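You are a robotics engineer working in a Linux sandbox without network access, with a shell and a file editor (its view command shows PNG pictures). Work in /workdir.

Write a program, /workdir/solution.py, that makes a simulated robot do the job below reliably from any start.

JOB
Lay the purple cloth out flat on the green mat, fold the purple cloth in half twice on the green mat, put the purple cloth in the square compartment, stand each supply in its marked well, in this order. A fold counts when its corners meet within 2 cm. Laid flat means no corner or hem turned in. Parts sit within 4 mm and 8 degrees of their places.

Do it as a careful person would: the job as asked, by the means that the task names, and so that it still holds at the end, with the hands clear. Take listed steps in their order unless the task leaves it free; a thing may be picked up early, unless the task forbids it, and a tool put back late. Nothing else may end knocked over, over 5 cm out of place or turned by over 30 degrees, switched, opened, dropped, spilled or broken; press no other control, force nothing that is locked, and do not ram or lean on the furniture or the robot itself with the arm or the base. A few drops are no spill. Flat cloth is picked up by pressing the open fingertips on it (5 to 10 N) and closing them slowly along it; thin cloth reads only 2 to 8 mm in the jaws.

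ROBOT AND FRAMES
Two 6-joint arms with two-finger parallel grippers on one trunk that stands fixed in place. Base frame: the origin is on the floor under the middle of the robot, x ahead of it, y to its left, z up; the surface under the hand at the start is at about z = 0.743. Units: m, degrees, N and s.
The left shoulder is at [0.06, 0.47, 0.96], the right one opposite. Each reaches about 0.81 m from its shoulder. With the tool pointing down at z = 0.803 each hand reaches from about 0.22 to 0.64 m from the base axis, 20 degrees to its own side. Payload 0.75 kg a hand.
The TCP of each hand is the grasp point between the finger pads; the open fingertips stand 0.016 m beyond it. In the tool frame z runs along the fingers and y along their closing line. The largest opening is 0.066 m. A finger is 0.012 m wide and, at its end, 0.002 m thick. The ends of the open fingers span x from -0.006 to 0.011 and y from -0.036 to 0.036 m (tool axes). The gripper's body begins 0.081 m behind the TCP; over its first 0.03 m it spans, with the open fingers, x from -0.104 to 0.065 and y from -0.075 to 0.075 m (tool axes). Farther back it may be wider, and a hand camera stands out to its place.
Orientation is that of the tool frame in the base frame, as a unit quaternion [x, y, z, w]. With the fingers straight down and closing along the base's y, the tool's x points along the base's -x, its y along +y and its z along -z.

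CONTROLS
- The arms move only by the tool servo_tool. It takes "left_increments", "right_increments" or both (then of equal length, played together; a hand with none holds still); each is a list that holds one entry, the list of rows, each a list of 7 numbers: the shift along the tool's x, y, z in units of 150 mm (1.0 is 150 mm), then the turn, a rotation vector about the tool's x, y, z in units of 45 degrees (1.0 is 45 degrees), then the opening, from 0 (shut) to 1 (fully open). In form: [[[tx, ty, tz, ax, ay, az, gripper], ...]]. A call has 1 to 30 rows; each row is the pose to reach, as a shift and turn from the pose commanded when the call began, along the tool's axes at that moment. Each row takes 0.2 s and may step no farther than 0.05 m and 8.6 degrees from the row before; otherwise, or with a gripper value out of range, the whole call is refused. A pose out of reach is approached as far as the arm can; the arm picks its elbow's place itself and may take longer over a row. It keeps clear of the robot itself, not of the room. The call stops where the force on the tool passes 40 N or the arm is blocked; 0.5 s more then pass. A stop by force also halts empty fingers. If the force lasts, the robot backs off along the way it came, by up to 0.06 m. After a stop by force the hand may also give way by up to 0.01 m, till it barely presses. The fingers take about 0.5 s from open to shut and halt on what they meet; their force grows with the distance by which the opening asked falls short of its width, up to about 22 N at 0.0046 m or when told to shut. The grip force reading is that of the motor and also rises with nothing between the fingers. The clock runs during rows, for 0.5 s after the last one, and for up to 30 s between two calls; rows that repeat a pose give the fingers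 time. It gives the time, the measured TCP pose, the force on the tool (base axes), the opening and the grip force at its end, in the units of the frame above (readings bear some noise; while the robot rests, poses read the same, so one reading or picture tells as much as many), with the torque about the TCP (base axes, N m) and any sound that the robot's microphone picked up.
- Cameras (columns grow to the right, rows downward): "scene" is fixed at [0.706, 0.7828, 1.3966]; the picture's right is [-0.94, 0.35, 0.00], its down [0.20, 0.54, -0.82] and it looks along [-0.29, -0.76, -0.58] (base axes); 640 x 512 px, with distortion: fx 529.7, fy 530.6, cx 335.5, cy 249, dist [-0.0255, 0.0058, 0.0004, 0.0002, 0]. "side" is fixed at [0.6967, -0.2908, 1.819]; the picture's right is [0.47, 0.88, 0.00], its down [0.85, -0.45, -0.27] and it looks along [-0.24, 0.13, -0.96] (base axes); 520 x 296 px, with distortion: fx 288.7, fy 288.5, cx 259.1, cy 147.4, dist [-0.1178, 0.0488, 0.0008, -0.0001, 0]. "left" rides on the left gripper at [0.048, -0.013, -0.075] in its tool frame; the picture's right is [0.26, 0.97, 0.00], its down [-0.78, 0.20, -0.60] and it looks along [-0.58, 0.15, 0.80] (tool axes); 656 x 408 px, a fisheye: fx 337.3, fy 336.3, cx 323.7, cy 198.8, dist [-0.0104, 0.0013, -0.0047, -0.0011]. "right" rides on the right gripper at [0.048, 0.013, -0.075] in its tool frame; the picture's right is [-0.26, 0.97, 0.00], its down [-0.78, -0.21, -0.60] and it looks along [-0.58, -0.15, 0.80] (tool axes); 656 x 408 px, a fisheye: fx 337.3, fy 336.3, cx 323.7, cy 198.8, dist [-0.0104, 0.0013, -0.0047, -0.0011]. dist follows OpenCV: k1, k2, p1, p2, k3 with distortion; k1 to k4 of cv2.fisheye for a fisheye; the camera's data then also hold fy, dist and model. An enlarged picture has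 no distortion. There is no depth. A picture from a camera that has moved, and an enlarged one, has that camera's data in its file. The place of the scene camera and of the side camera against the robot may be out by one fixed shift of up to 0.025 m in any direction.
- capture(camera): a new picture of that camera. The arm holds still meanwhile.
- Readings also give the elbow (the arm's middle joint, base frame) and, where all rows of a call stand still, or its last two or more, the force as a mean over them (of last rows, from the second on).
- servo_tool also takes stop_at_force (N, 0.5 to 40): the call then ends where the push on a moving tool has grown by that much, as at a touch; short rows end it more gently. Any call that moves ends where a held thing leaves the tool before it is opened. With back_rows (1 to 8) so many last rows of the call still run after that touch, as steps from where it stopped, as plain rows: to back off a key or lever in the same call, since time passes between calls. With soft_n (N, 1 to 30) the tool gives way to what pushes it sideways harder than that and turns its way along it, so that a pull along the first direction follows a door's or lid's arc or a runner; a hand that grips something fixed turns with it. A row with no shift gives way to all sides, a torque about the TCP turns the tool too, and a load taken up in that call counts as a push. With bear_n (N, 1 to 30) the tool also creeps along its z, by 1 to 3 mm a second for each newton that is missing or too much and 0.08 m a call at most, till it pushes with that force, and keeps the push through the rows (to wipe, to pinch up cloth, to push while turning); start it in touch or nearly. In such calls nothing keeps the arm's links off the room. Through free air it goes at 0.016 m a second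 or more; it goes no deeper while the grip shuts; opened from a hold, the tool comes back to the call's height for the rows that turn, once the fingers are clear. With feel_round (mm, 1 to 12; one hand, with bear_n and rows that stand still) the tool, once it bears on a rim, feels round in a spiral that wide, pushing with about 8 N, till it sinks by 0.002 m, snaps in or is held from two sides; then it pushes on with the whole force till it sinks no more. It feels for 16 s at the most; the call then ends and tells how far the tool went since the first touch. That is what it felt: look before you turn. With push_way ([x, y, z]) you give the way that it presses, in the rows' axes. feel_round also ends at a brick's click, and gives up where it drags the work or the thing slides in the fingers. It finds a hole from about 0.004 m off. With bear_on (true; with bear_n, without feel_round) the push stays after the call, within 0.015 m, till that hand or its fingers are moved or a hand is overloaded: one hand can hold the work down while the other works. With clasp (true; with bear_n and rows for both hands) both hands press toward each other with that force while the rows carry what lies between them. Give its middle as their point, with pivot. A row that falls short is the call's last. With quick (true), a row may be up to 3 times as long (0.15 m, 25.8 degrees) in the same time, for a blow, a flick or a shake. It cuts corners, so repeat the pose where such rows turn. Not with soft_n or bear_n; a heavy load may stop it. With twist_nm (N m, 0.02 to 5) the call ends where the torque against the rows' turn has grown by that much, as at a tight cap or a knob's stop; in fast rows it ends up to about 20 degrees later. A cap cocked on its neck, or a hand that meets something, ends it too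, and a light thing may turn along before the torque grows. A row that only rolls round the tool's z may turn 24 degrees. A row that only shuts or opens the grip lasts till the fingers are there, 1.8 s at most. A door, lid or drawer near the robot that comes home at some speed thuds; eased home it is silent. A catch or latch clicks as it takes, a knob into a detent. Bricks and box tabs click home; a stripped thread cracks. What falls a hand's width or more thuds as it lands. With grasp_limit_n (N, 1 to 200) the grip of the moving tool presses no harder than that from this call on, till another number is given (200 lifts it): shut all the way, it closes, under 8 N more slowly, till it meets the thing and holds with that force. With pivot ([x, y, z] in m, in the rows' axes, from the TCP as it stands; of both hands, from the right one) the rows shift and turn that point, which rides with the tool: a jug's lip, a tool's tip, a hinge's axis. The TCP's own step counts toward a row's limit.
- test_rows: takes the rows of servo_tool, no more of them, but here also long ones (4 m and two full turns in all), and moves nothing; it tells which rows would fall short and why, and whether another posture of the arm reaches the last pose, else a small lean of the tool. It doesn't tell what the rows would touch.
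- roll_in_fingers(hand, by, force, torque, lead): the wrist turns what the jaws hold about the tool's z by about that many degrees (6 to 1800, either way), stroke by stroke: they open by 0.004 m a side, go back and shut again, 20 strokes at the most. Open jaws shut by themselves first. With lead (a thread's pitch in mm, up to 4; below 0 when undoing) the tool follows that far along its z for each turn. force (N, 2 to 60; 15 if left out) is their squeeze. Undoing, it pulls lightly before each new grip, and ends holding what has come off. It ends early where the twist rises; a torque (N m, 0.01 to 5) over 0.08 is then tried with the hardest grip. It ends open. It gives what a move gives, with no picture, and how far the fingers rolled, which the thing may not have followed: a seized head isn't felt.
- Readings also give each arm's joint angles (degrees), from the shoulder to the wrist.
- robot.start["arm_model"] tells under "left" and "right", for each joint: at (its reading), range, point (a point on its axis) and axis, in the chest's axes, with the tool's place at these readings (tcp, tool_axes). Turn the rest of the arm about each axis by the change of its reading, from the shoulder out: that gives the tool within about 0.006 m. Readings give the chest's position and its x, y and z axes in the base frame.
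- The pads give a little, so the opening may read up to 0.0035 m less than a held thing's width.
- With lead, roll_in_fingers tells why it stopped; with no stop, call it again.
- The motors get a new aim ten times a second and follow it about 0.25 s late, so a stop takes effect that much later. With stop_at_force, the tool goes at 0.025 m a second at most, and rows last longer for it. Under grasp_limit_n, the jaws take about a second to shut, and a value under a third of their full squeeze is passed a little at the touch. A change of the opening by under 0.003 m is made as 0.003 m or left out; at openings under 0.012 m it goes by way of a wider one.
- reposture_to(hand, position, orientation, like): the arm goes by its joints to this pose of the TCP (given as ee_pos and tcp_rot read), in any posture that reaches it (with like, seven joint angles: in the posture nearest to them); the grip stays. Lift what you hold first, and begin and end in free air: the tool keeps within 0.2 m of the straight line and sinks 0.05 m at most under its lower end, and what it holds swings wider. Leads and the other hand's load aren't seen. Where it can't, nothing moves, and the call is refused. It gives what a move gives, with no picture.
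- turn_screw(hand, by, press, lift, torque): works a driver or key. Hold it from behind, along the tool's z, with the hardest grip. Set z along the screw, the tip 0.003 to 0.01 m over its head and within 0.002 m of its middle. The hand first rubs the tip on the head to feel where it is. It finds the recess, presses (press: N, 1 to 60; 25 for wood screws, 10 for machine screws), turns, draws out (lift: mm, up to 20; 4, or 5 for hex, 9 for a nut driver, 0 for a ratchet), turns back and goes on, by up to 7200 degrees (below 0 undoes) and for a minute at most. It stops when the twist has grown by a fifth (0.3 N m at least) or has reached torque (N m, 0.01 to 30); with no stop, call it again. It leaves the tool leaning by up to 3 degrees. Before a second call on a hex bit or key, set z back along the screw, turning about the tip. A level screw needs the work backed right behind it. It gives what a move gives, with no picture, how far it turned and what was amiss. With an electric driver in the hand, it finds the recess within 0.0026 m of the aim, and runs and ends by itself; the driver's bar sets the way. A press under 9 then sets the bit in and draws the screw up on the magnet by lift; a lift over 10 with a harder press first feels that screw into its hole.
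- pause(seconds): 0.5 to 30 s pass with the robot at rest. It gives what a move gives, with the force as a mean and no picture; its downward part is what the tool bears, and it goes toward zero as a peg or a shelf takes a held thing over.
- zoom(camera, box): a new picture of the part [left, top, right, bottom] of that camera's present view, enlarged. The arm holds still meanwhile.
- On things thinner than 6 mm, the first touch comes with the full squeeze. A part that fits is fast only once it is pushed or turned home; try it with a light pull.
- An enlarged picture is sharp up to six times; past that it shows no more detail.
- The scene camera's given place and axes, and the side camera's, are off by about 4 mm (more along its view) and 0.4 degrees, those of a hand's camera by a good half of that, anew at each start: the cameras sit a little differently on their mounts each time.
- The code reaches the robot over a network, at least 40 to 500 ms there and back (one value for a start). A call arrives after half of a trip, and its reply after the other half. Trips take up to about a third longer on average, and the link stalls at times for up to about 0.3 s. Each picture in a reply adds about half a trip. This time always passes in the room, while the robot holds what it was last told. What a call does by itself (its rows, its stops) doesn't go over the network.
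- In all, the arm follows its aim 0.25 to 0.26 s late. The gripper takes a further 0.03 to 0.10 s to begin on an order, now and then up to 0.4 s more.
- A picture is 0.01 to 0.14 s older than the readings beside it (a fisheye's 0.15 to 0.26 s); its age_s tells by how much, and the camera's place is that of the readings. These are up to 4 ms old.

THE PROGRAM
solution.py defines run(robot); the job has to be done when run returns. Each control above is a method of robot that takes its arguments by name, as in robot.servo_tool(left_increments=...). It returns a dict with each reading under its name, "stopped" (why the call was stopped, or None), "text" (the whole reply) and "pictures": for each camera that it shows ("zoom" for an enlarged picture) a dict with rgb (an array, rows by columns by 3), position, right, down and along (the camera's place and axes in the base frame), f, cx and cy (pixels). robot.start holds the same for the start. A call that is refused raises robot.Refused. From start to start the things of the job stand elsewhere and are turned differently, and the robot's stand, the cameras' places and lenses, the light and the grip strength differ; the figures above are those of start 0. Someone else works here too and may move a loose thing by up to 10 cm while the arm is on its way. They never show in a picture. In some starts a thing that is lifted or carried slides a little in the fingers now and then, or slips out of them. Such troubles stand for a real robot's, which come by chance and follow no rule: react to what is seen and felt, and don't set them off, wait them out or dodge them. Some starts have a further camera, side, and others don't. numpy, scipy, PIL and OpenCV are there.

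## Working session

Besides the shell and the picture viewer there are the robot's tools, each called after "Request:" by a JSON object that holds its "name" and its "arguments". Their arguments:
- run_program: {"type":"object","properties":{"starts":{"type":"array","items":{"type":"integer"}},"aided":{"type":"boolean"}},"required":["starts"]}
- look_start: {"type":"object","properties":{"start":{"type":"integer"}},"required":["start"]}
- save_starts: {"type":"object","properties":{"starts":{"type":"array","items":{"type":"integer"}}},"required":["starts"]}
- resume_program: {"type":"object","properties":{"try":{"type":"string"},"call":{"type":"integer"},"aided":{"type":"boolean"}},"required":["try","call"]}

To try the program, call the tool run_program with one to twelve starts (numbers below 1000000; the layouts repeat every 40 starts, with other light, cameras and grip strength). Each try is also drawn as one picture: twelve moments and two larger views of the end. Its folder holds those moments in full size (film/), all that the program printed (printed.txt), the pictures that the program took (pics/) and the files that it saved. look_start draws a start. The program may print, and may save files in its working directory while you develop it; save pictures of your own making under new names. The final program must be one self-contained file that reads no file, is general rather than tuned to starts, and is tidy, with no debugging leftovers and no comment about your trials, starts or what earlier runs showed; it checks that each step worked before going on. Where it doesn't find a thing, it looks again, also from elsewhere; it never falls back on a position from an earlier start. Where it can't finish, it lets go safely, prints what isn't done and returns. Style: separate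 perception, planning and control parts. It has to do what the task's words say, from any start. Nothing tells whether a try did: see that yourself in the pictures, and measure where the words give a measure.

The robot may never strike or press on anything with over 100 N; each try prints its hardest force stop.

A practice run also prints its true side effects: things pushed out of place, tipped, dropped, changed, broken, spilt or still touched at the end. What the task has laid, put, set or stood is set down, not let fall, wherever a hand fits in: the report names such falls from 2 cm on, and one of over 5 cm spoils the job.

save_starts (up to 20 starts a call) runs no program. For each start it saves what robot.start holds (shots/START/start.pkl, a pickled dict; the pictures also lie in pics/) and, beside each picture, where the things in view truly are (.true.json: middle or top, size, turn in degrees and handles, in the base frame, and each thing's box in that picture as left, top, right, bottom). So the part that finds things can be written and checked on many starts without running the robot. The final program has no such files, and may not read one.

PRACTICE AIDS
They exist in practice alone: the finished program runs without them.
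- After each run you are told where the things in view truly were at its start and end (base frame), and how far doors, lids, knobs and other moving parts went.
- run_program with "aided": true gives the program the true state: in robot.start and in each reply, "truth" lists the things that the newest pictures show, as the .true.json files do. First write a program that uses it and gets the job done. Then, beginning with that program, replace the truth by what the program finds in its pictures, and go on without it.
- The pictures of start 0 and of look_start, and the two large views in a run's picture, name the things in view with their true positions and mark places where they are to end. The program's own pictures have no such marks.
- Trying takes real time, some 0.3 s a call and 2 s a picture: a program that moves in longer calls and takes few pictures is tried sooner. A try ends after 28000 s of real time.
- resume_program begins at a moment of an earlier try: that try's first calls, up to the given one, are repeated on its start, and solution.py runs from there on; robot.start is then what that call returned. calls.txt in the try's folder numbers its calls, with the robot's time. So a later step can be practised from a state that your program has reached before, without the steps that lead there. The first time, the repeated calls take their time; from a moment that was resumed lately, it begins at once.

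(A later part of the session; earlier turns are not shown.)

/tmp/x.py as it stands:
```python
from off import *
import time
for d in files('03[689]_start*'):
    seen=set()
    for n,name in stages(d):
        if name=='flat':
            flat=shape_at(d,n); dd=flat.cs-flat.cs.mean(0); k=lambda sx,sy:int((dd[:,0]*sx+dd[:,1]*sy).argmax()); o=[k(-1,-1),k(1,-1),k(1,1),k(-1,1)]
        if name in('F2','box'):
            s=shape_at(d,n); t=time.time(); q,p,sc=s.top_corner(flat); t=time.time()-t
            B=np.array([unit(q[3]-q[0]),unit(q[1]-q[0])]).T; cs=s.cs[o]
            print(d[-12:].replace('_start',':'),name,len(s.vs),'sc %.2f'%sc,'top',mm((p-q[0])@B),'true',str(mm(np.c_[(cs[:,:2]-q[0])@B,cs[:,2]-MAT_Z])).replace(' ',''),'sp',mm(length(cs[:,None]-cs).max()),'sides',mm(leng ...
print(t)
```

```bash
cd /workdir/dev; cat src/60_rig.py; cat harness.py common.py r1.py r2.py x.py e31.py; cat build.sh
```

```text
# ======================================================================================
# Control: motion and cameras
# ======================================================================================

ROW_SHIFT = 0.049
ROW_TURN = math.radians(8.4)
CALL_ROWS = 30
EMPTY_GAP = 0.0007
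LARGEST_SHORTFALL = 0.07
JOINT_FRICTION = np.radians([0.15, 0.0, 0.5, 0.25, 0.3, 0.3])
FRICTION_PER_METRE = np.radians([0.0, 2.6, 0.0, 0.0, 0.0, 0.0])
JOINT_DROOP = np.radians([0.0, 0.45, 0.0, 0.0, 0.0, 0.0])
DROOP_PER_METRE = np.radians([0.0, -2.7, 0.0, 0.0, 0.0, 0.0])
JOINT_STIFFNESS = np.array([150.0, 500.0, 420.0, 40.0, 80.0, 40.0])
USUAL_POSTURE = [0.0, 0.0, 0.0, 90.0, 0.0, 80.0, 0.0]


class Rig:
    """Moves the fingertips to true poses in the table frame and takes corrected pictures.

    The table frame is the base frame, turned about the mat's middle to lie square with the mat.
    """

    def __init__(self, robot):
        self.robot = robot
        self.state = robot.start
        self.fixed = [c for c in ("scene", "side") if c in robot.start["pictures"]]
        self.gain = {}
        self.camera_fix = {c: np.eye(4) for c in self.fixed}
        self.opening = {h: float(np.clip(self.state[h + "_opening"], 0, FULL_OPENING)) for h in HANDS}
        self.droop = {h: JOINT_DROOP.copy() for h in HANDS}
        self.adrift = set()
        self.set_frame(np.eye(4))
        self.command = {h: self.base_reading(h) for h in HANDS}

    def set_frame(self, frame):
        self.frame = frame
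        start = self.robot.start
        chest = frame @ pose(start["chest position"], np.array(start["chest axes"]).T)
        self.arms = {h: Arm(start["arm_model"][h], chest) for h in HANDS}

    # ---- readings

    def base_reading(self, hand):
        return pose(self.state[hand + "_ee_pos"], Rotation.from_quat(self.state[hand + "_tcp_rot"]).as_matrix())

    def reading(self, hand):
        return self.frame @ self.base_reading(hand)

    def tips(self, hand):
        return self.arms[hand].tips_at(self.reading(hand))

    def place(self, hand):
        return self.tips(hand)[:3, 3]

    def gap(self, hand):
        return self.state[hand + "_opening"]

    def force(self, hand):
        return self.frame[:3, :3] @ self.state.get(hand + "_mean force", self.state[hand + "_force"])

    # ---- motion

    def pause(self, seconds=0.5):
        self.state = self.robot.pause(seconds=seconds)

    def commands_for(self, hand, path, rest):
        """Base-frame commands that lead the joints by their friction and droop along a fingertip path."""
        arm, before, commands = self.arms[hand], self.reading(hand), []
        for tips in path:
            aim = arm.reading_for(tips)
            jacobian, lever = arm.jacobian(aim), length((aim[:3, 3] - arm.shoulder)[:2])
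            friction = JOINT_FRICTION + FRICTION_PER_METRE * lever
            droop = self.droop[hand] + DROOP_PER_METRE * lever
            travel = np.linalg.lstsq(jacobian, twist_between(before, aim), rcond=0.01)[0]
            commands.append(nudge(jacobian @ (friction * np.tanh(2 * travel / friction) + droop), aim[:3, 3]) @ aim)
            before = aim
        if rest:
            commands += [commands[-1], nudge(jacobian @ droop, before[:3, 3]) @ before]
        return [np.linalg.inv(self.frame) @ c for c in commands]

    def split(self, rows):
        """Rows of (command, opening) by hand, divided so that each step is within the limits."""
        steps, before = [], self.command
        for row in rows:
            moves = {h: twist_between(before[h], command) for h, (command, _) in row.items()}
            parts = int(max(max(length(m[:3]) / ROW_SHIFT, length(m[3:]) / ROW_TURN) for m in moves.values())) + 1
            steps += [{h: (nudge(moves[h] * part / parts, before[h][:3, 3]) @ before[h], row[h][1]) for h in row}
                      for part in range(1, parts + 1)]
            before = {h: row[h][0] for h in row}
        return steps

    def send(self, commands, opening, **options):
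        """Play base-frame commands with an opening or one a row, for all or by hand. Slips do not end them."""
        if not isinstance(opening, dict):
            opening = {} if opening is None else dict.fromkeys(commands, opening)
        widths = {h: np.atleast_1d(opening.get(h, self.opening[h])) for h in commands}
        rows = [{h: (command, widths[h][min(k, len(widths[h]) - 1)]) for h, command in zip(commands, row)}
                for k, row in enumerate(zip(*commands.values()))]
        rows, stalls = self.split(rows), 0
        while rows:
            increments, count = {}, len(rows)
            for h in commands:
                origin, listed = np.linalg.inv(self.command[h]), []
                for row in rows[:CALL_ROWS]:
                    self.command[h], self.opening[h] = row[h]
                    step = origin @ self.command[h]
                    listed.append([*(step[:3, 3] / 0.15), *(np.degrees(turn_vector(step[:3, :3])) / 45),
                                   np.clip(self.opening[h] / FULL_OPENING, 0, 1)])
                increments[h + "_increments"] = [np.array(listed).tolist()]
            self.state = self.robot.servo_tool(**increments, **options)
            rows = self.split(rows[self.rows_played(commands):])
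            stalls += len(rows) >= count
            if stalls > 2:
                raise Setback("an arm cannot go on")

    def rows_played(self, hands):
        """How many rows of the last call are done with; raises Setback if the arms met an obstacle."""
        text = self.state["text"]
        ended = re.search(r"(?:stopped in|as far as the arm can:) row (\d+)", text)
        if not ended and not self.state["stopped"]:
            return CALL_ROWS
        self.command.update({h: self.base_reading(h) for h in hands})
        self.adrift.update(hands)
        if self.state["stopped"]:
            if not ended or "held thing left" not in text:
                raise Setback("an arm met an obstacle")
            return max(int(ended.group(1)) - 1, 1)
        if max(map(float, re.findall(r"short by ([\d.]+) m", text)), default=0.0) > LARGEST_SHORTFALL:
            raise Setback("a place is out of reach")
        return int(ended.group(1))

    def reposture(self, hand, tips):
        """Go by the joints to a pose in free air; after that the commanded pose is known exactly."""
        command = self.commands_for(hand, [tips], True)[-1]
        try:
            self.state = self.robot.reposture_to(hand=hand, position=command[:3, 3].tolist(), like=USUAL_POSTURE,
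                                                 orientation=Rotation.from_matrix(command[:3, :3]).as_quat().tolist())
        except self.robot.Refused:
            return
        self.command[hand] = self.base_reading(hand) if self.state["stopped"] else command
        self.adrift.discard(hand)

    def follow(self, paths, opening=None, rest=False, **options):
        """Play fingertip paths of equal length, one pose a row. With `rest` the arms end without drift."""
        self.send({h: self.commands_for(h, path, rest) for h, path in paths.items()}, opening, **options)

    def route(self, stops, pace=0.045):
        """Paths through each hand's list of poses, the hands passing their n-th poses together."""
        paths = {h: [self.tips(h)] for h in stops}
        for leg in zip(*stops.values()):
            moves = [twist_between(paths[h][-1], t) for h, t in zip(stops, leg)]
            count = int(max(max(length(m[:3]) / pace, length(m[3:]) / (0.92 * ROW_TURN)) for m in moves)) + 1
            for h, t in zip(stops, leg):
                paths[h] += self.arms[h].straight_way(paths[h][-1], t, count)
        return {h: path[1:] for h, path in paths.items()}

    def go(self, stops, opening=None, pace=0.045, rest=False, **options):
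        """Move through free air; coming to rest also teaches how far the joints droop."""
        self.follow(self.route(stops, pace), opening, rest, **options)
        if rest and not self.state["stopped"] and "out of reach" not in self.state["text"]:
            for h, poses in stops.items():
                self.droop[h] += 0.7 * np.clip(self.joint_error(h, poses[-1]), -0.04, 0.04)

    def joint_error(self, hand, tips):
        aim = self.arms[hand].reading_for(tips)
        return np.linalg.lstsq(self.arms[hand].jacobian(aim), twist_between(self.reading(hand), aim), rcond=0.01)[0]

    def settle(self, goals, tolerance, tries=3):
        """Correct the hands' poses until their fingertips are within the tolerance."""
        for _ in range(tries):
            if all(length(self.place(h) - t[:3, 3]) < tolerance for h, t in goals.items()):
                break
            self.go({h: [t] for h, t in goals.items()}, rest=True)

    def work(self, twists, opening=None, **options):
        """Play twists about the fingertips from the present commands, one a row, as for pressing or gripping."""
        back = np.linalg.inv(self.frame)
        self.send({h: [back @ nudge(twist, self.place(h)) @ self.frame @ self.command[h] for twist in rows]
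                   for h, rows in twists.items()}, opening, **options)

    def push(self, shifts, opening=None, **options):
        """Play a shift, or one a row, from the present commands."""
        self.work({h: np.pad(np.atleast_2d(rows), ((0, 0), (0, 3))) for h, rows in shifts.items()}, opening, **options)

    def grip(self, hands, opening, **options):
        self.push({h: np.zeros((np.size(opening), 3)) for h in hands}, opening, **options)

    def lead(self, hand, tips):
        """The twist about the fingertips by which the command now lies beyond the one that rests at this pose."""
        resting = self.frame @ self.commands_for(hand, [tips], True)[-1]
        return twist_between(tips, self.frame @ self.command[hand] @ np.linalg.inv(resting) @ tips)

    def give(self, hand, force):
        """The twist of the command that makes the soft joints press down so much harder at the fingertips."""
        jacobian = self.arms[hand].jacobian(self.reading(hand))
        return jacobian @ (-jacobian[2] * force / JOINT_STIFFNESS)

    # ---- pictures

    def develop(self, camera, picture):
        view = View(picture, self.frame)
        fix = self.camera_fix[camera] if camera in self.fixed else self.arms[camera].correction(self.reading(camera))
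        view.pose = fix @ view.nominal
        if self.gain.get(camera) is None:
            self.gain[camera] = colour_gain(view)
        if self.gain[camera] is not None:
            view.rgb = view.rgb * self.gain[camera]
        return view

    def first_view(self, camera):
        return self.develop(camera, self.robot.start["pictures"][camera])

    def look(self, camera):
        return self.develop(camera, self.robot.capture(camera=camera)["pictures"][camera])

    def look_at(self, camera, points):
        """A fixed camera's picture, enlarged to the part that holds the points."""
        whole = self.first_view(camera)
        pixels = whole.project(points)
        low = np.clip(pixels.min(0), 0, whole.size - 40)
        high = np.clip(pixels.max(0), low + 40, whole.size)
        box = [int(v) for v in (*low, *high)]
        return self.develop(camera, self.robot.zoom(camera=camera, box=box)["pictures"]["zoom"])


def holding(rig, hands):
    return all(rig.opening[h] == 0.0 and rig.gap(h) > EMPTY_GAP for h in hands)


def parking_pose(rig, hand):
    arm = rig.arms[hand]
    return pose(at_height(arm.shoulder + 0.30 * heading(8 * SIDE[hand]), MAT_Z + 0.26), tool_axes())


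def park(rig, hands=HANDS):
    """Raise the hands and swing them out of the fixed cameras' view of the mat."""
    stops = {}
    for h in hands:
        raised = at_height(rig.place(h), max(rig.place(h)[2], MAT_Z + 0.13))
        yaw, lean = yaw_and_lean(rig.tips(h)[:3, :3])
        stops[h] = [rig.arms[h].reaching(raised, yaw, length(lean)), parking_pose(rig, h)]
    if stops:
        with contextlib.suppress(Setback):
            rig.go(stops)
    for h in rig.adrift.intersection(hands):
        rig.reposture(h, parking_pose(rig, h))


def recover(rig, mat, why):
    """After a setback: set down on the mat whatever the hands still hold, let go and park them."""
    print(f"Setback: {why}.")
    setback(why)  #D
    full = [h for h in HANDS if holding(rig, [h])]
    for h in set(HANDS).difference(full):
        park(rig, [h])
    if full:
        stops = {}
        for h in full:
            here, yaw = rig.place(h), yaw_and_lean(rig.tips(h)[:3, :3])[0]
            there = mat + [-0.05, 0.1 * SIDE[h], 0.03]
            if (np.abs(here - mat)[:2] < MAT_HALF - 0.03).all():
                there[:2] = here[:2]
            high = max(here[2], MAT_Z + 0.09)
            stops[h] = [rig.arms[h].reaching(p, yaw) for p in (at_height(here, high), at_height(there, high), there)]
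        holds = [reachable(rig.arms, dict(zip(full, poses))) for poses in zip(*stops.values())]
        rig.go({h: [hold[h] for hold in holds] for h in full}, pace=0.03)
        rig.grip(full, max(rig.gap(h) for h in full) + 0.02)
        park(rig, full)


# ---------------- development harness (not part of the final program)
import os, pickle, time, traceback
np.set_printoptions(suppress=True, precision=4, linewidth=200)
_T0 = time.time()
def say(*a):
    with open("log.txt", "a") as f: print("[#%d %.0fs r%.0f]" % (SPY.n, SPY.time, time.time() - _T0), *a, file=f)
class Spy:
    def __init__(self, robot):
        self.robot = robot; self.start = dict(robot.start); self.Refused = robot.Refused; self.n = 0; self.time = 0; self.truth = {}; self.entries = []; self.mat = None
        self.note("start", {}, robot.start)
    def note(self, name, kw, r):
        for t in r.get("truth", []): self.truth[t["name"]] = t
        self.time = r.get("time", self.time)
        self.entries.append((self.n, name, kw, {k: v for k, v in r.items() if k != "pictures"}))
    def __getattr__(self, name):
        def call(**kw):
            if time.time() - _T0 > globals().get("DEADLINE", 2400): raise TimeoutError("practice time limit")
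            r = getattr(self.robot, name)(**kw); self.n += 1; self.note(name, kw, r)
            extra = [l for l in r["text"].split("\n") if l and not l.startswith(("time", "left_", "right_", "chest", "stops so", "taken")) and "joints allow" not in l and " times;" not in l]
            if extra: say("REPLY", name, extra)
            return r
        return call
_develop = Rig.develop
def _keep(self, camera, picture):
    view = _develop(self, camera, picture)
    if not any(picture is p for p in self.robot.start["pictures"].values()):
        os.makedirs("v", exist_ok=True); view.tag = "%03d_%s" % (SPY.n, camera)
        pickle.dump(dict(picture=picture, pose=view.pose, gain=self.gain[camera], truth=dict(SPY.truth), frame=self.frame, mat=getattr(SPY, "mat", None), tips={h: self.tips(h) for h in HANDS}, gap={h: self.gap(h) for h in HANDS}), open("v/%s.pkl" % view.tag, "wb"))
    return view
Rig.develop = _keep
def start_number():
    import re; return int(re.findall(r"start(\d+)", os.getcwd())[-1])
def checkpoint(rig, name, **extra):
    d = {k: v for k, v in rig.__dict__.items() if k not in ("robot", "arms", "state")}
    pickle.dump(dict(rig=d, arms={h: a.__dict__ for h, a in rig.arms.items()}, state={k: v for k, v in rig.state.items() if k != "pictures"}, start=SPY.start, n=SPY.n, mat=SPY.mat, truth=SPY.truth, extra=extra), open("ck_%s.pkl" % name, "wb"))
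    say("CHECKPOINT", name)
def restore(path):
    c = pickle.load(open(path, "rb")); SPY.start = c["start"]; SPY.n = c["n"]; SPY.mat = c["mat"]; SPY.truth = {**c["truth"], **SPY.truth}
    rig = Rig(SPY); rig.__dict__.update(c["rig"]); rig.state = c["state"]
    for h in HANDS: rig.arms[h].__dict__.update(c["arms"][h])
    return rig, c["mat"], c["extra"]
def true(points):
    return np.array(points) - np.array(SPY.truth["green mat"]["top"]) + SPY.mat
def true_corners():
    return true(SPY.truth["purple cloth"]["own_corners"])
def report(tag):
    if "purple cloth" in SPY.truth: say(tag, "open", SPY.truth["purple cloth"]["lies_open"], "corners(mm, mat)", ((true_corners() - SPY.mat) * 1000).round().astype(int).tolist())
_main = globals().get("run")
def run(robot):
    global SPY
    SPY = Spy(robot)
    try: (globals().get("experiment") or _main)(SPY)
    except Exception: say(traceback.format_exc()); print(traceback.format_exc().strip().split("\n")[-1][:200])
    finally: say("END"); pickle.dump(SPY.entries, open("log.pkl", "wb"))
def err(rig, goals):
    return {h[0]: ((rig.place(h) - t[:3, 3]) * 1000).round(1).tolist() for h, t in goals.items()}
_sil = Silhouette.__init__
def _sil_keep(self, views, *a, **k):
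    _sil(self, views, *a, **k); self.views = views
Silhouette.__init__ = _sil_keep
def draw(shape, hold, name, marks=()):
    g = Grid(shape.grid.xy.mean((0, 1)), min(0.25, shape.grid.xy.shape[0] * shape.grid.step / 2), 0.001); v = max(shape.views, key=lambda v: -v.pose[2, 2])
    im = np.ascontiguousarray(np.clip(v.from_above(v.rgb, at_height(g.xy, MAT_Z + 0.002)) * 1.2, 0, 255).astype(np.uint8)[..., ::-1])
    P = lambda p: tuple(int(round(x)) for x in g.cell(p))
    if shape.found:
        for p in shape.outline[::2]: cv2.circle(im, P(p), 0, (255, 255, 255))
    for h, t in hold.items(): cv2.line(im, P(t[:3, 3] - t[:3, 1] * 0.016), P(t[:3, 3] + t[:3, 1] * 0.016), (0, 255, 255) if h == "left" else (255, 255, 0), 3)
    for p in marks: cv2.drawMarker(im, P(p), (0, 255, 0), 0, 8)
    if "purple cloth" in SPY.truth:
        for k, c in enumerate(true_corners()): cv2.circle(im, P(c), 4, (0, 0, 255) if k % 2 else (0, 160, 255), 2)
    cv2.imwrite("d_%03d_%s.png" % (SPY.n, name), im)
def snapshot(rig, mat, name):
    report(name)
    v = rig.look_at("scene", np.vstack([at_height(box_corners(mat, 0.2), MAT_Z), [rig.place(h) for h in HANDS]]))
    cv2.imwrite("d_%03d_%s.png" % (SPY.n, name), np.clip(v.rgb[..., ::-1] * 1.2, 0, 255).astype(np.uint8))
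def resume():
    import glob
    for f in sorted(glob.glob("/workdir/runs/*/log.pkl"), reverse=True):
        cks = glob.glob(f[:-7] + "ck_*.pkl")
        if not cks or "start%d/" % start_number() not in f and "start%d_" % start_number() not in f: continue
        for n, _, _, r in pickle.load(open(f, "rb")):
            if "left_ee_pos" in r and abs(r["time"] - SPY.start["time"]) < 2.0 and length(np.array(r["left_ee_pos"]) - SPY.start["left_ee_pos"]) < 0.002:
                say("RESUME", f); now = SPY.start; rig, mat, _ = restore(cks[0]); rig.state = now; SPY.n = 0
                for h in HANDS: rig.opening[h] = float(np.clip(now[h + "_opening"], 0, 0.066)); rig.reposture(h, parking_pose(rig, h))
                checkpoint(rig, "resumed"); return rig, mat
    raise Exception("no checkpoint for %s in %s" % (SPY.start["time"], os.getcwd()))
def keep(view, name):
    cv2.imwrite("d_%03d_%s.png" % (SPY.n, name), np.clip(view.rgb[..., ::-1] * 1.3, 0, 255).astype(np.uint8))
def closeup(rig, p, name, half=0.05, camera="scene"):
    keep(rig.look_at(camera, np.asarray(p) + np.array(list(itertools.product((-half, half), repeat=3)))), name)
def mm(v): return (np.asarray(v) * 1000).round().astype(int).tolist()
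TN = dict(zip(SUPPLIES, ("small glue pot", "blue pin tube", "red ribbon roll", "gold thread bobbin", "small foam ball")))
VARIANT = {}
def true_centre(s): return true(SPY.truth[TN[s]]["centre"]) if TN[s] in SPY.truth else np.zeros(3)
def true_tilt(s): return SPY.truth.get(TN[s], {}).get("tilt")
def true_case():
    t = SPY.truth.get("square compartment", dict(top=[0, 0, 0], yaw=0)); yaw = t["yaw"]; yaw = wrap(yaw, 90.0)
    return pose(at_height(true(t["top"]), RIM_Z), turn(UP * math.radians(yaw))) @ pose([-0.153, 0, 0])
def case_error(case): return mm((case - true_case())[:2, 3]) + [round(bearing(case[:3, 0]) - bearing(true_case()[:3, 0]), 1)]
def seat_error(s): return mm(true_centre(s) - well_of(true_case(), s) - UP * (s.height / 2 - WELL_DEPTH))
def spread_of(cs): return mm(length(cs[:, None] - cs).max())
def nipped(rig, nips): say("RES nipped", [(h[0], round(rig.gap(h) * 1000, 1), mm(n.bite), round(tilt_of(n.tips[:3, 2]))) for h, n in nips.items()])
def setback(why): say("RES SETBACK", why, [l.split(" in ")[-1] for l in traceback.format_exc().split("\n") if l.startswith("  File")][1:])
def hanging(rig, hold):
    closeup(rig, middle_of({h: rig.tips(h) for h in hold}) - UP * 0.07, "hang", 0.13)
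    line = unit(line_of({h: rig.tips(h) for h in hold})); A = np.array([np.cross(line, UP), line, UP]).T
    say("RES hanging", [round(rig.gap(h) * 1000, 1) for h in hold], mm((true_corners()[VARIANT["order"]] - np.mean([rig.place(h) for h in hold], 0)) @ A))
def stacked(rig, tag, way, held=False):
    rig.robot.capture(camera=rig.fixed[-1]); cs = true_corners(); A = np.array([way, np.cross(UP, way), UP]).T
    if spread_of(cs) > 200:
        o = VARIANT["order"]
        say("RES", tag[:8], [mm(np.append(((cs[a] - cs[b]) @ A)[:2], (cs[[a, b], 2] - MAT_Z))) for a, b in ((o[0], o[1]), (o[3], o[2]))])
    else: say("RES", tag[:8], spread_of(cs), mm((cs[VARIANT["order"]] - at_height(cs.mean(0), MAT_Z)) @ A))
    return spread_of(cs)
def ordered():
    cs = true_corners(); d = cs - cs.mean(0)
    return cs[[int((d[:, 0] * sx + d[:, 1] * sy).argmax()) for sx, sy in ((-1, 1), (-1, -1), (1, -1), (1, 1))]]
def note_flat():
    "order: top to bottom of the final stack"
    cs = true_corners(); d = cs - cs.mean(0); k = lambda sx, sy: int((d[:, 0] * sx + d[:, 1] * sy).argmax())
    VARIANT["order"] = [k(-1, -1), k(1, -1), k(1, 1), k(-1, 1)]
def gathered(rig, hold, tag, layers):
    if layers == 1: return say("RES pinch", layers, tag, [round(rig.gap(h) * 1000, 1) for h in hold])
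    keep(rig.look("left"), "pinchleft")
    line = unit(line_of(hold)); cs = (true_corners()[VARIANT["order"]] - middle_of(hold)) @ np.array([np.cross(line, UP), line, UP]).T
    say("RES pinch", layers, tag, [round(rig.gap(h) * 1000, 1) for h in hold], mm(cs[:, :2]))
def old_flat(d, mat):
    import glob
    n = int(sorted(glob.glob(d + "/d_*_flat.png"))[0].split("/")[-1][2:5]); vs = []
    for f in sorted(glob.glob(d + "/v/*.pkl")):
        if n - 1 <= int(f.split("/")[-1][:3]) <= n:
            p = pickle.load(open(f, "rb")); v = View(p["picture"], p["frame"]); v.pose = p["pose"]; v.rgb = v.rgb * p["gain"]; vs.append(v)
    return Silhouette(vs, mat, 0.32, MAT_Z + 0.002)
DEADLINE = 900
def state(rig, hold, tag, pic=False):
    if pic: closeup(rig, middle_of({h: rig.tips(h) for h in hold}) - UP * 0.05, tag, 0.11)
    else: rig.robot.capture(camera=rig.fixed[-1])
    line = unit(rig.place("left") - rig.place("right")); side = unit(np.cross(line, UP)); A = np.array([side, line, np.cross(side, line)]).T
    say("RES", tag, [round(rig.gap(h) * 1000, 1) for h in hold], "d", mm(length(rig.place("left") - rig.place("right"))), "z", mm([rig.place(h)[2] - MAT_Z for h in hold]), "T", round(tension(rig)),
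        mm((true_corners()[VARIANT["order"]] - np.mean([rig.place(h) for h in hold], 0)) @ A))
def strip_order():
    cs = true_corners(); right = np.argsort(cs[:, 1])[:2]; left = np.argsort(cs[:, 1])[2:]
    a = right[cs[right, 2].argmax()]; b = right[right != a][0]
    d = [k for k in left if (k - a) % 2][0]; c = left[left != d][0]
    VARIANT["order"] = [a, b, c, d]
def finish_lay(rig, course, hold):
    way = heading(0.0)
    leaving = ((0.012, 0.002, 0.0), (0.02, 0.006, 0.002), (0.028, 0.012, 0.008), (0.034, 0.02, 0.02), (0.034, 0.03, 0.05))
    holds = [reachable(rig.arms, {h: shifted(t, UP * (up + width / 2 * abs(t[2, 1])) + way * out) for h, t in course[-1].items()})
             for width, out, up in leaving]
    rig.follow({h: [step[h] for step in holds] for h in hold}, [width for width, _, _ in leaving])
    park(rig)
def peek(rig, tag):
    v = rig.first_view("left"); p = v.project(rig.place("left")[None] * 0 + carry(v.pose @ np.linalg.inv(v.nominal) @ rig.frame @ pose(SPY.start["left_ee_pos"], Rotation.from_quat(SPY.start["left_tcp_rot"]).as_matrix()), TIP + [0.008, 0, 0]))[0]
    keep(rig.develop("left", rig.robot.zoom(camera="left", box=[int(p[0] - 120), max(int(p[1] - 75), 0), int(p[0] + 120), int(p[1] + 75)])["pictures"]["zoom"]), tag)
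def draw_out(rig, shape):
    q = at_height(shape.quadrangle(), MAT_Z); ends = (0.6 * q[0] + 0.4 * q[3], 0.6 * q[1] + 0.4 * q[2]); line = unit(ends[0] - ends[1])
    hold = facing_hold(rig.arms, *ends, (0.035, 0.035))
    travel(rig, [moved(hold, UP * 0.08), moved(hold, UP * 0.02)], opening=0.06, rest=True)
    touch(rig, hold, 5.0)
    shove(rig, {h: SIDE[h] * line for h in HANDS}, CLOTH_SIDE + 0.016 - length(ends[0] - ends[1]))
    say("RES drawn out T", round(tension(rig)))
    park(rig)
def run_number(): return int(re.findall(r"(\d+)_start", os.getcwd())[-1])
def hump(rig, shape, span, gather):
    q = at_height(shape.quadrangle(), MAT_Z); ends = (0.55 * q[0] + 0.45 * q[3], 0.55 * q[1] + 0.45 * q[2]); line = unit(ends[0] - ends[1]); mid = (ends[0] + ends[1]) / 2
    last = facing_hold(rig.arms, mid + line * (span / 2 - gather), mid - line * (span / 2 - gather), (0, 0)); hold = widened(last, 2 * gather)
    say("RES hump tilts", [round(tilt_of(t[:3, 2])) for t in hold.values()])
    travel(rig, [moved(hold, UP * 0.08), moved(hold, UP * 0.02)], opening=0.064, rest=True)
    touch(rig, hold, 6.0)
    rig.push({h: np.outer(np.linspace(0, 1, 8)[1:], -SIDE[h] * line * (gather + 0.004)) for h in HANDS}); state(rig, hold, "humped"); closeup(rig, mid, "humped", 0.1)
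    park(rig); stacked(rig, "hump", heading(0.0)); closeup(rig, mid, "hump", 0.1)
def experiment(robot):
    rig, mat = resume(); shape = survey(rig, mat); strip_order()
    span, gather, width, force = {47: (0.19, 0.03, 0.040, 12.0), 48: (0.20, 0.045, 0.062, 10.0)}[run_number()]
    hump(rig, shape, span, gather); shape = survey(rig, mat); say("RES", mm(shape.sides()))
    hold = facing_hold(rig.arms, *crease_ends(shape, 2), PINCH_INSETS[2])
    travel(rig, [moved(hold, UP * 0.11), moved(hold, UP * 0.06)], opening=width, rest=True); peek(rig, "0")
    touch(rig, hold, force); state(rig, hold, "touch"); peek(rig, "a")
    rig.grip(hold, np.linspace(width - 0.004, 0.01, 9)); peek(rig, "c")
    rig.work({h: [-rig.give(h, force * ease) for ease in (0.3, 0.6, 1.0)] for h in hold}, 0.0); state(rig, hold, "shut")
    travel(rig, [moved(hold, UP * 0.015), moved(hold, UP * 0.035)], pace=0.02); peek(rig, "e")
    travel(rig, [rolled(rig.arms, moved(widened(hold, 0.003), UP * 0.18), 0.0)], pace=0.03, rest=True); state(rig, hold, "hang", True)
DEADLINE = 1650
def stow_supplies(rig, bench): pass
def experiment(robot):
    global LEDGE, STACK_HEIGHT
    n = start_number(); LEDGE = (0.009, 0.012, 0.015)[n % 3]; PINCH_INSETS[2] = ((0.0135, 0.015, 0.0165)[n % 3], 0.015); STACK_HEIGHT = (0.0035, 0.005)[n % 2]
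    say("RES variant", mm([LEDGE, STACK_HEIGHT * 10]))
    _main(robot)
#!/bin/bash
# build.sh [experiment.py] : development build with harness;  build.sh final : plain program
cd /workdir/dev
python3 - "$@" <<'P'
import sys,glob
s="\n\n\n".join(open(f).read().strip("\n") for f in sorted(glob.glob('src/*.py')))+"\n"
open('lib.py','w').write(s+"\ndef say(*a): print(*a)\ndef report(*a): pass\n")
if sys.argv[1:]==['final']:
    s="".join(l for l in s.splitlines(True) if not l.rstrip().endswith('#D'))
else:
    s+=open('harness.py').read()+"".join(open(f).read() for f in sys.argv[1:])
compile(s,'solution.py','exec'); open('../solution.py','w').write(s)
P
```

```bash
cd /workdir/dev; cat src/50_cloth_plan.py
```

```text
# ======================================================================================
# Planning: holds on the cloth and the ways to lay it
# ======================================================================================
# A hold is a dict from hand to fingertip pose.
#
# In a nip one fingertip presses on the cloth `bite` inside its edge, and the other sweeps up to it along
# `way`: the hem then stands up flat between the jaws. `tips` is the level pose with the tips on the edge.
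# A sweep is the reverse: the inner fingertip pins the cloth while the other one strokes it flat up to the edge.
Nip = collections.namedtuple("Nip", "tips way bite layers step")

# A move to unfold the cloth: its kind ("trail" by one tip, "hem" by two corners, or "skew" by a corner and an edge),
# the area that the cloth covered before, and whether it is drawn down away from the robot.
Move = collections.namedtuple("Move", "kind area outward")

NIP_BITE = 0.022
CREASE_BITE = 0.031
FINGER_STEP = {1: 0.0009, 4: 0.003}
FLAP = 0.016
PINCH_INSETS = {1: (0.017, 0.017), 2: (0.02, 0.015)}
FARTHEST_HANG = 0.72


def work_centre(mat):
    """The place on the mat for the open cloth that both arms reach best."""
    return np.array([np.clip(0.46, mat[0] - 0.022, mat[0] + 0.026), mat[1] + 0.02, MAT_Z])


def is_on_mat(points, mat, margin=0.003):
    return (np.abs(points[..., :2] - mat[:2]) < MAT_HALF + margin).all()


def middle_of(hold):
    return np.mean([tips[:3, 3] for tips in hold.values()], 0)


def line_of(hold):
    """From the right hand's fingertips to the left hand's."""
    return at_height(hold["left"][:3, 3] - hold["right"][:3, 3], 0.0)


def moved(hold, shift):
    return {h: shifted(tips, shift) for h, tips in hold.items()}


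def placed(hold, middle, swing):
    """The hold moved to a new middle and turned by so many degrees."""
    move = nudge(np.append(middle - middle_of(hold), UP * math.radians(swing)), middle_of(hold))
    return {h: move @ tips for h, tips in hold.items()}


def widened(hold, extra):
    return {h: shifted(tips, SIDE[h] * unit(line_of(hold)) * extra / 2) for h, tips in hold.items()}


def reachable(arms, hold):
    """The poses in free air, leaning as the reach, the platform and the other hand demand."""
    poses = {}
    for h, tips in hold.items():
        found = arms[h].within_reach(tips, most=70.0)
        poses[h] = (arms[h].reaching(tips[:3, 3], yaw_and_lean(tips[:3, :3])[0]) if found is None
                    else arms[h].off_platform(found))
    if len(poses) == 2:
        near = min(poses, key=lambda h: poses[h][0, 3])
        for _ in range(12):
            if room_between(arms, poses) < HAND_ROOM:
                poses[near] = swung(poses[near], bearing(-SIDE[near] * line_of(poses)), 2.0)
    return poses


def nip_options(arm, point, inward, bite=NIP_BITE, layers=1, least_tilt=0.0):
    """(cost, nip) for a point on the cloth's edge, the most upright and square to the edge first."""
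    options, outward = [], arm.azimuth(point)
    for quarter, skew in itertools.product((90, -90), (0, 10, -10, 20, -20, 32, -32, 46, -46, 65, -65)):
        way, depth = heading(bearing(inward) + skew), bite / math.cos(math.radians(min(abs(skew), 40)))
        farthest = point + way * (depth if way @ heading(outward) > 0 else 0.3 * depth)
        tips = arm.level_pose(farthest if point[0] > 0.35 else point + 0.3 * depth * way, bearing(way) + quarter, least_tilt)
        if tips is not None:
            cost = (skew / 28) ** 2 + (tilt_of(tips[:3, 2]) / 30) ** 2 + abs(wrap(bearing(way) + quarter - outward)) / 600
            options.append((cost, Nip(pose(point, tips[:3, :3]), way, depth, layers, FINGER_STEP[layers])))
    return sorted(options, key=lambda option: option[0])


def astride(nip, opening, step):
    """The pose with the inner fingertip at the nip's bite and the outer one lower by `step`."""
    roll = turn(np.cross(nip.way, UP) * step / max(opening, 0.01))
    return pose(nip.tips[:3, 3] + nip.way * (nip.bite - opening / 2), roll @ nip.tips[:3, :3])


def clear_of_border(nip, mat):
    """The nip with its outer finger kept from catching on the mat's edge."""
    return nip if is_on_mat(nip.tips[:3, 3] - 0.008 * nip.way, mat, -0.006) else nip._replace(step=-0.0003)


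def closed(nips):
    """The hold in which the nips end."""
    return {h: shifted(nip.tips, nip.way * nip.bite) for h, nip in nips.items()}


def best_pair(arms, options):
    """The cheapest nips for both hands that keep them clear of each other; or None."""
    for pair in sorted(itertools.product(*options), key=lambda pair: pair[0][0] + pair[1][0]):
        nips = {h: nip for h, (_, nip) in zip(HANDS, pair)}
        if min(room_between(arms, hold) for hold in (closed(nips), {h: n.tips for h, n in nips.items()})) > HAND_ROOM:
            return nips
    return None


def edge_options(arm, shape, index, distance, bite, z=MAT_Z):
    """Nip options at that distance along the outline from one of its points."""
    inward = across(unit(shape.along(index, distance + 0.014) - shape.along(index, distance - 0.014)))
    return nip_options(arm, at_height(shape.along(index, distance), z), inward, bite)


def single_nip(arms, shape, index, bite, hands=HANDS, z=MAT_Z):
    """The better hand's nip beside a tip of the outline; or None."""
    options = [(cost - 2 * SIDE[h] * shape.outline[index, 1], {h: nip}) for h in hands for sense in (1, -1)
               for cost, nip in edge_options(arms[h], shape, index, sense * bite, bite, z)[:1]]
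    return min(options, key=lambda option: option[0])[1] if options else None


def double_nip(arms, shape, spots, bite):
    """Nips at two spots (a tip's index and a distance from it), and each hand's yaw for the taut edge; or None."""
    spots = sorted(spots, key=lambda spot: -shape.along(*spot)[1])
    runs = {h: bearing(shape.along(k, d + 0.02 * np.sign(d)) - shape.along(k, d - 0.014 * np.sign(d)))
            for h, (k, d) in zip(HANDS, spots)}
    nips = best_pair(arms, [edge_options(arms[h], shape, *spot, bite) for h, spot in zip(HANDS, spots)])
    if nips is None:
        return None
    return nips, {h: -90 * SIDE[h] * np.sign(-nip.tips[:3, 0] @ heading(runs[h])) for h, nip in nips.items()}


def likely_hems(shape):
    """(log odds, first, last) that the outline runs along one hem between two of its tips, the likeliest first."""
    angles, found = shape.angles(0.016), []
    for pair in itertools.combinations(shape.tips(), 2):
        spots = shape.outline[list(pair)]
        chord, normal = length(spots[1] - spots[0]) / CLOTH_SIDE, across(unit(spots[1] - spots[0]))
        bulge, ends = min((np.abs((shape.stretch(*ends) - spots[0]) @ normal).max(), ends)
                          for ends in (pair, pair[::-1]))
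        blunt = np.maximum(angles[list(pair)] - 95, 0).sum()
        found.append((24 * abs((shape.centre - spots[0]) @ normal) - 5 * bulge - 0.038 * blunt - 0.7
                      - 4 * max(0.93 - chord, 0) - 28 * max(chord - 1.02, 0.5 - chord, 0), *ends))
    return sorted(found, reverse=True)


def farthest_pair(shape):
    """Indices of the outline's two points farthest apart, the one nearer to the robot first."""
    apart = length(shape.outline[:, None] - shape.outline)
    return sorted(np.unravel_index(apart.argmax(), apart.shape), key=lambda k: shape.outline[k, 0])


def unfolding_moves(shape, previous, inset):
    """Two-handed holds worth trying on this silhouette after the previous move, the most promising first."""
    share, hems = shape.area / CLOTH_SIDE ** 2, likely_hems(shape)
    if share > 0.65:
        def merit(odds, first, last):
            chord = shape.outline[last] - shape.outline[first]
            was_held = previous.kind == "hem" and unit(chord)[1] * (1 if previous.outward else -1) > 0.8
            return (0.3 * max(odds, 0.0) + 3 - 12 * max(0.98 - length(chord) / CLOTH_SIDE, 0) - was_held
                    - 0.5 * abs(unit(chord)[0]))
        hems = sorted(((merit(*hem), *hem[1:]) for hem in hems if hem[0] > -1.5), reverse=True)
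    stuck = previous.kind == "hem" and shape.area < min(previous.area * 1.1, 0.65 * CLOTH_SIDE ** 2)
    moves = [("hem", [(first, inset), (last, -inset)]) for odds, first, last in hems if odds > -0.3 and not stuck]
    near, far = farthest_pair(shape)
    if previous.kind != "skew" and length(shape.outline[near] - shape.outline[far]) > 1.06 * CLOTH_SIDE:
        moves += [("skew", [(far, -sense * inset), (near, sense * 0.07)]) for sense in (1, -1)]
    if previous.kind == "skew":
        moves += [("hem", [(first, inset), (last, -inset)]) for odds, first, last in hems[:1] if odds > -1.0]
    return moves


def unfolding_plans(arms, shape, previous, bite):
    """(kind, nips, yaws, sideways shift of the hold over the cloth) of the moves within reach, the best first."""
    for kind, spots in unfolding_moves(shape, previous, bite - 0.009):
        found = double_nip(arms, shape, spots, bite)
        if found:
            overhang = abs(max(spots, key=lambda spot: shape.along(*spot)[1])[1])
            yield kind, *found, 0.0 if kind == "hem" else -0.012 - 0.4 * overhang
    for index in farthest_pair(shape):
        nips = single_nip(arms, shape, index, bite)
        if nips:
            yield "trail", nips, None, 0.0


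def squared_up(arms, hold, yaws, middle, share):
    """The hold moved to a new middle, and turned by that share toward lying along y with the given yaws."""
    poses = placed(hold, middle, share * wrap(90 - bearing(line_of(hold))))
    for h, tips in hold.items():
        outward = arms[h].azimuth(tips[:3, 3])
        yaw = outward + wrap(yaw_and_lean(tips[:3, :3])[0] - outward)
        poses[h] = pose(poses[h][:3, 3], tool_axes(yaw + share * (yaws[h] - yaw)))
    return poses


def way_down(last, way, drop, run):
    """Places from which cloth, hanging `drop` long, is drawn over the table along `way` and down to the last one."""
    knee = 0.82 * drop
    return [last + UP * height - way * back
            for back, height in ((run, drop + 0.025), (run - 0.02, drop), (min(knee + 0.02, run - 0.05), knee),
                                 (0.04, 0.035), (0.0, 0.0))]


def way_over_edge(last, drop, mat):
    """Places from which hanging cloth is drawn up over the table's near edge, which strokes its corners straight.

    Where the robot's platform leaves no gap, the cloth is just drawn down on the table away from the robot.
    """
    edge = mat[0] - MAT_HALF[0] - MAT_MARGIN
    if edge < PLATFORM_FRONT + 0.03:
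        return way_down(last, heading(0.0), drop, last[0] - PLATFORM_FRONT - 0.035)
    gap = max(edge - 0.05, PLATFORM_FRONT + 0.012)
    course = ((gap + 0.05, drop + 0.03), (gap, drop + 0.02), (gap, drop - 0.03), (edge + 0.1 * drop, drop - 0.05),
              (edge + 0.62 * drop, 0.52 * drop), (last[0] - 0.03, 0.038))
    return [np.array([x, last[1], MAT_Z + height]) for x, height in course] + [last]


def is_open(shape):
    """Whether the cloth lies so nearly square that smoothing may do the rest."""
    return shape.area > 0.85 * CLOTH_SIDE ** 2 and shape.sides().min() > 0.28 and shape.faults()[0].max() < 0.032


def is_flat(shape, slack=0.0):
    """Whether no corner or hem is turned in. A corner that merely curls up looks short too, but stays pointed."""
    blunt, wavy = shape.faults()
    blunt += 0.3 * np.maximum(shape.tip_widths() - 0.02, 0.0)
    return shape.sides().min() > 0.324 - slack and blunt.max() < 0.0105 + slack and wavy.max() < 0.0065 + slack


def is_folded(shape, layers, slack):
    """Whether the outline is that of so many layers whose corners meet; layers that are askew enlarge it."""
    wanted = CLOTH_SIDE / np.array([2, 2, layers / 2, layers / 2])
    excess = np.sort(shape.sides()) - wanted
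    return excess.min() > -0.008 - slack and excess.max() < 0.017 + slack and np.max(shape.faults()) < 0.016 + slack


def rough_spots(shape, held_corners=()):
    """(point, inward, bite) of the sweeps that lay out turned or raised corners and hems."""
    corners, (blunt, wavy), sides = shape.quadrangle(), shape.faults(), shape.sides()
    spots = []
    for k, corner in enumerate(corners):
        if k in held_corners or blunt[k] > 0.0065 or (not held_corners and min(sides[k - 1], sides[k]) < 0.325):
            spots.append((corner, unit(corners.mean(0) - corner), blunt[k]))
        hem = np.linspace(corner, corners[(k + 1) % 4], 40)[4:-4]
        missing = -shape.depth(hem)
        if missing.max() > 0.005 + 0.003 * bool(held_corners):
            spots.append((hem[missing.argmax()], across(unit(hem[-1] - hem[0])), missing.max()))
    return [(at_height(point, MAT_Z), inward, np.clip(2 * missing + 0.022, 0.045, 0.075)) for point, inward, missing in spots]


def sweep_turns(arms, spots):
    """The nips for sweeping the spots, for both hands at once where they have room."""
    queues = {h: [] for h in HANDS}
    for point, inward, bite in spots:
        options = {h: nip_options(arms[h], point, inward, bite) for h in HANDS}
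        able = [h for h in HANDS if options[h]]
        if able:
            hand = min(able, key=lambda h: options[h][0][0] - 2 * SIDE[h] * point[1])
            queues[hand].append(options[hand])
    turns = []
    for pair in itertools.zip_longest(*queues.values()):
        both = all(pair) and best_pair(arms, [options[:4] for options in pair])
        turns += [both] if both else [{h: options[0][1]} for h, options in zip(HANDS, pair) if options]
    return turns


def crease_ends(shape, layers):
    """The ends of the next crease, for the left and the right hand."""
    corners = np.roll(shape.quadrangle(), 1 - layers, 0)
    return (corners[:2] + corners[:1:-1]) / 2


def facing_hold(arms, left, right, insets):
    """The hold inside the ends of a line on the mat, with the jaws closing across it, as upright as can be."""
    line = at_height(unit(left - right), 0.0)
    for tilts in sorted(itertools.product(range(0, 43, 2), range(-10, 43, 2)), key=lambda pair: pair[0] ** 2 + 3 * pair[1] ** 2):
        hold = {h: pose(at_height(end, MAT_Z) - SIDE[h] * line * inset, tool_axes(bearing(-line), SIDE[h] * tilt))
                for h, end, inset, tilt in zip(HANDS, (left, right), insets, tilts)}
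        if room_between(arms, hold) > HAND_ROOM and all(arms[h].manages(hold[h]) for h in HANDS):
            return hold
    raise Setback("the cloth is out of reach")


def strip_centre(arms, mat):
    """The place for the once folded cloth where the hands best reach the middles of its near and far edges."""
    def margin(centre):
        near, far = (pose(centre + [x, 0.0, 0.0], tool_axes(0.0, tilt)) for x, tilt in ((-0.074, 24.0), (0.069, 2.0)))
        return min(arms["left"].slack(arms["left"].wrist(near)), arms["right"].slack(arms["right"].wrist(far)),
                   arms["left"].room_from_platform(near) - PLATFORM_ROOM)

    return max((mat + [x, y, 0.0] for x in np.arange(-0.10, 0.05, 0.01) for y in np.arange(-0.04, 0.041, 0.01)), key=margin)


def rolled(arms, hold, degrees):
    """The hold with the fingertips swung away from the robot by so much, or by as much more as the reach demands."""
    for angle in np.arange(degrees, 61.0, 2.0):
        poses = {h: swung(tips, 0.0, angle) for h, tips in hold.items()}
        if all(arms[h].slack(arms[h].wrist(tips)) >= -0.002 for h, tips in poses.items()):
            break
    return poses


def sliding_course(arm, start, goal, swing):
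    """Poses with level fingertips that go from start to goal and turn by so many degrees, leaning the least."""
    yaw, shares = arm.azimuth((start + goal) / 2) - swing / 2, np.linspace(0, 1, 8 + int(abs(swing) / 5))
    for tilt in range(0, 43, 3):
        course = [pose(start + share * (goal - start), tool_axes(yaw + share * swing, tilt)) for share in shares]
        if all(map(arm.manages, course)):
            return course
    raise Setback("the cloth is out of reach")


def hauling_hold(arms, shape, bench):
    """A hold for pinching the cloth wherever it lies: deep inside its outline and on even ground."""
    places = shape.grid.xy[::5, ::5].reshape(-1, 2)
    for place in places[np.argsort(-shape.depth(places))[:(shape.depth(places) > 0.02).sum()]]:
        hand, ground = HANDS[int(place[1] < bench.mat[1])], bench.ground(Grid(place, 0.045, 0.005).xy)
        tips = arms[hand].level_pose(at_height(place, ground.max()), arms[hand].azimuth(place)) if np.ptp(ground) < 0.004 else None
        if tips is not None:
            return {hand: tips}
    raise Setback("the cloth is out of reach")


def shear_of(corners):
    """How far the opposite edges of a nearly square quadrangle are shifted against each other."""
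    return (length(corners[0] - corners[2]) - length(corners[1] - corners[3])) / math.sqrt(2)


def skew_of(corners):
    """By how many degrees a quadrangle is turned from lying square with the table."""
    return bearing(corners[2] + corners[3] - corners[0] - corners[1] - across(corners[0] + corners[3] - corners[1] - corners[2]))
```

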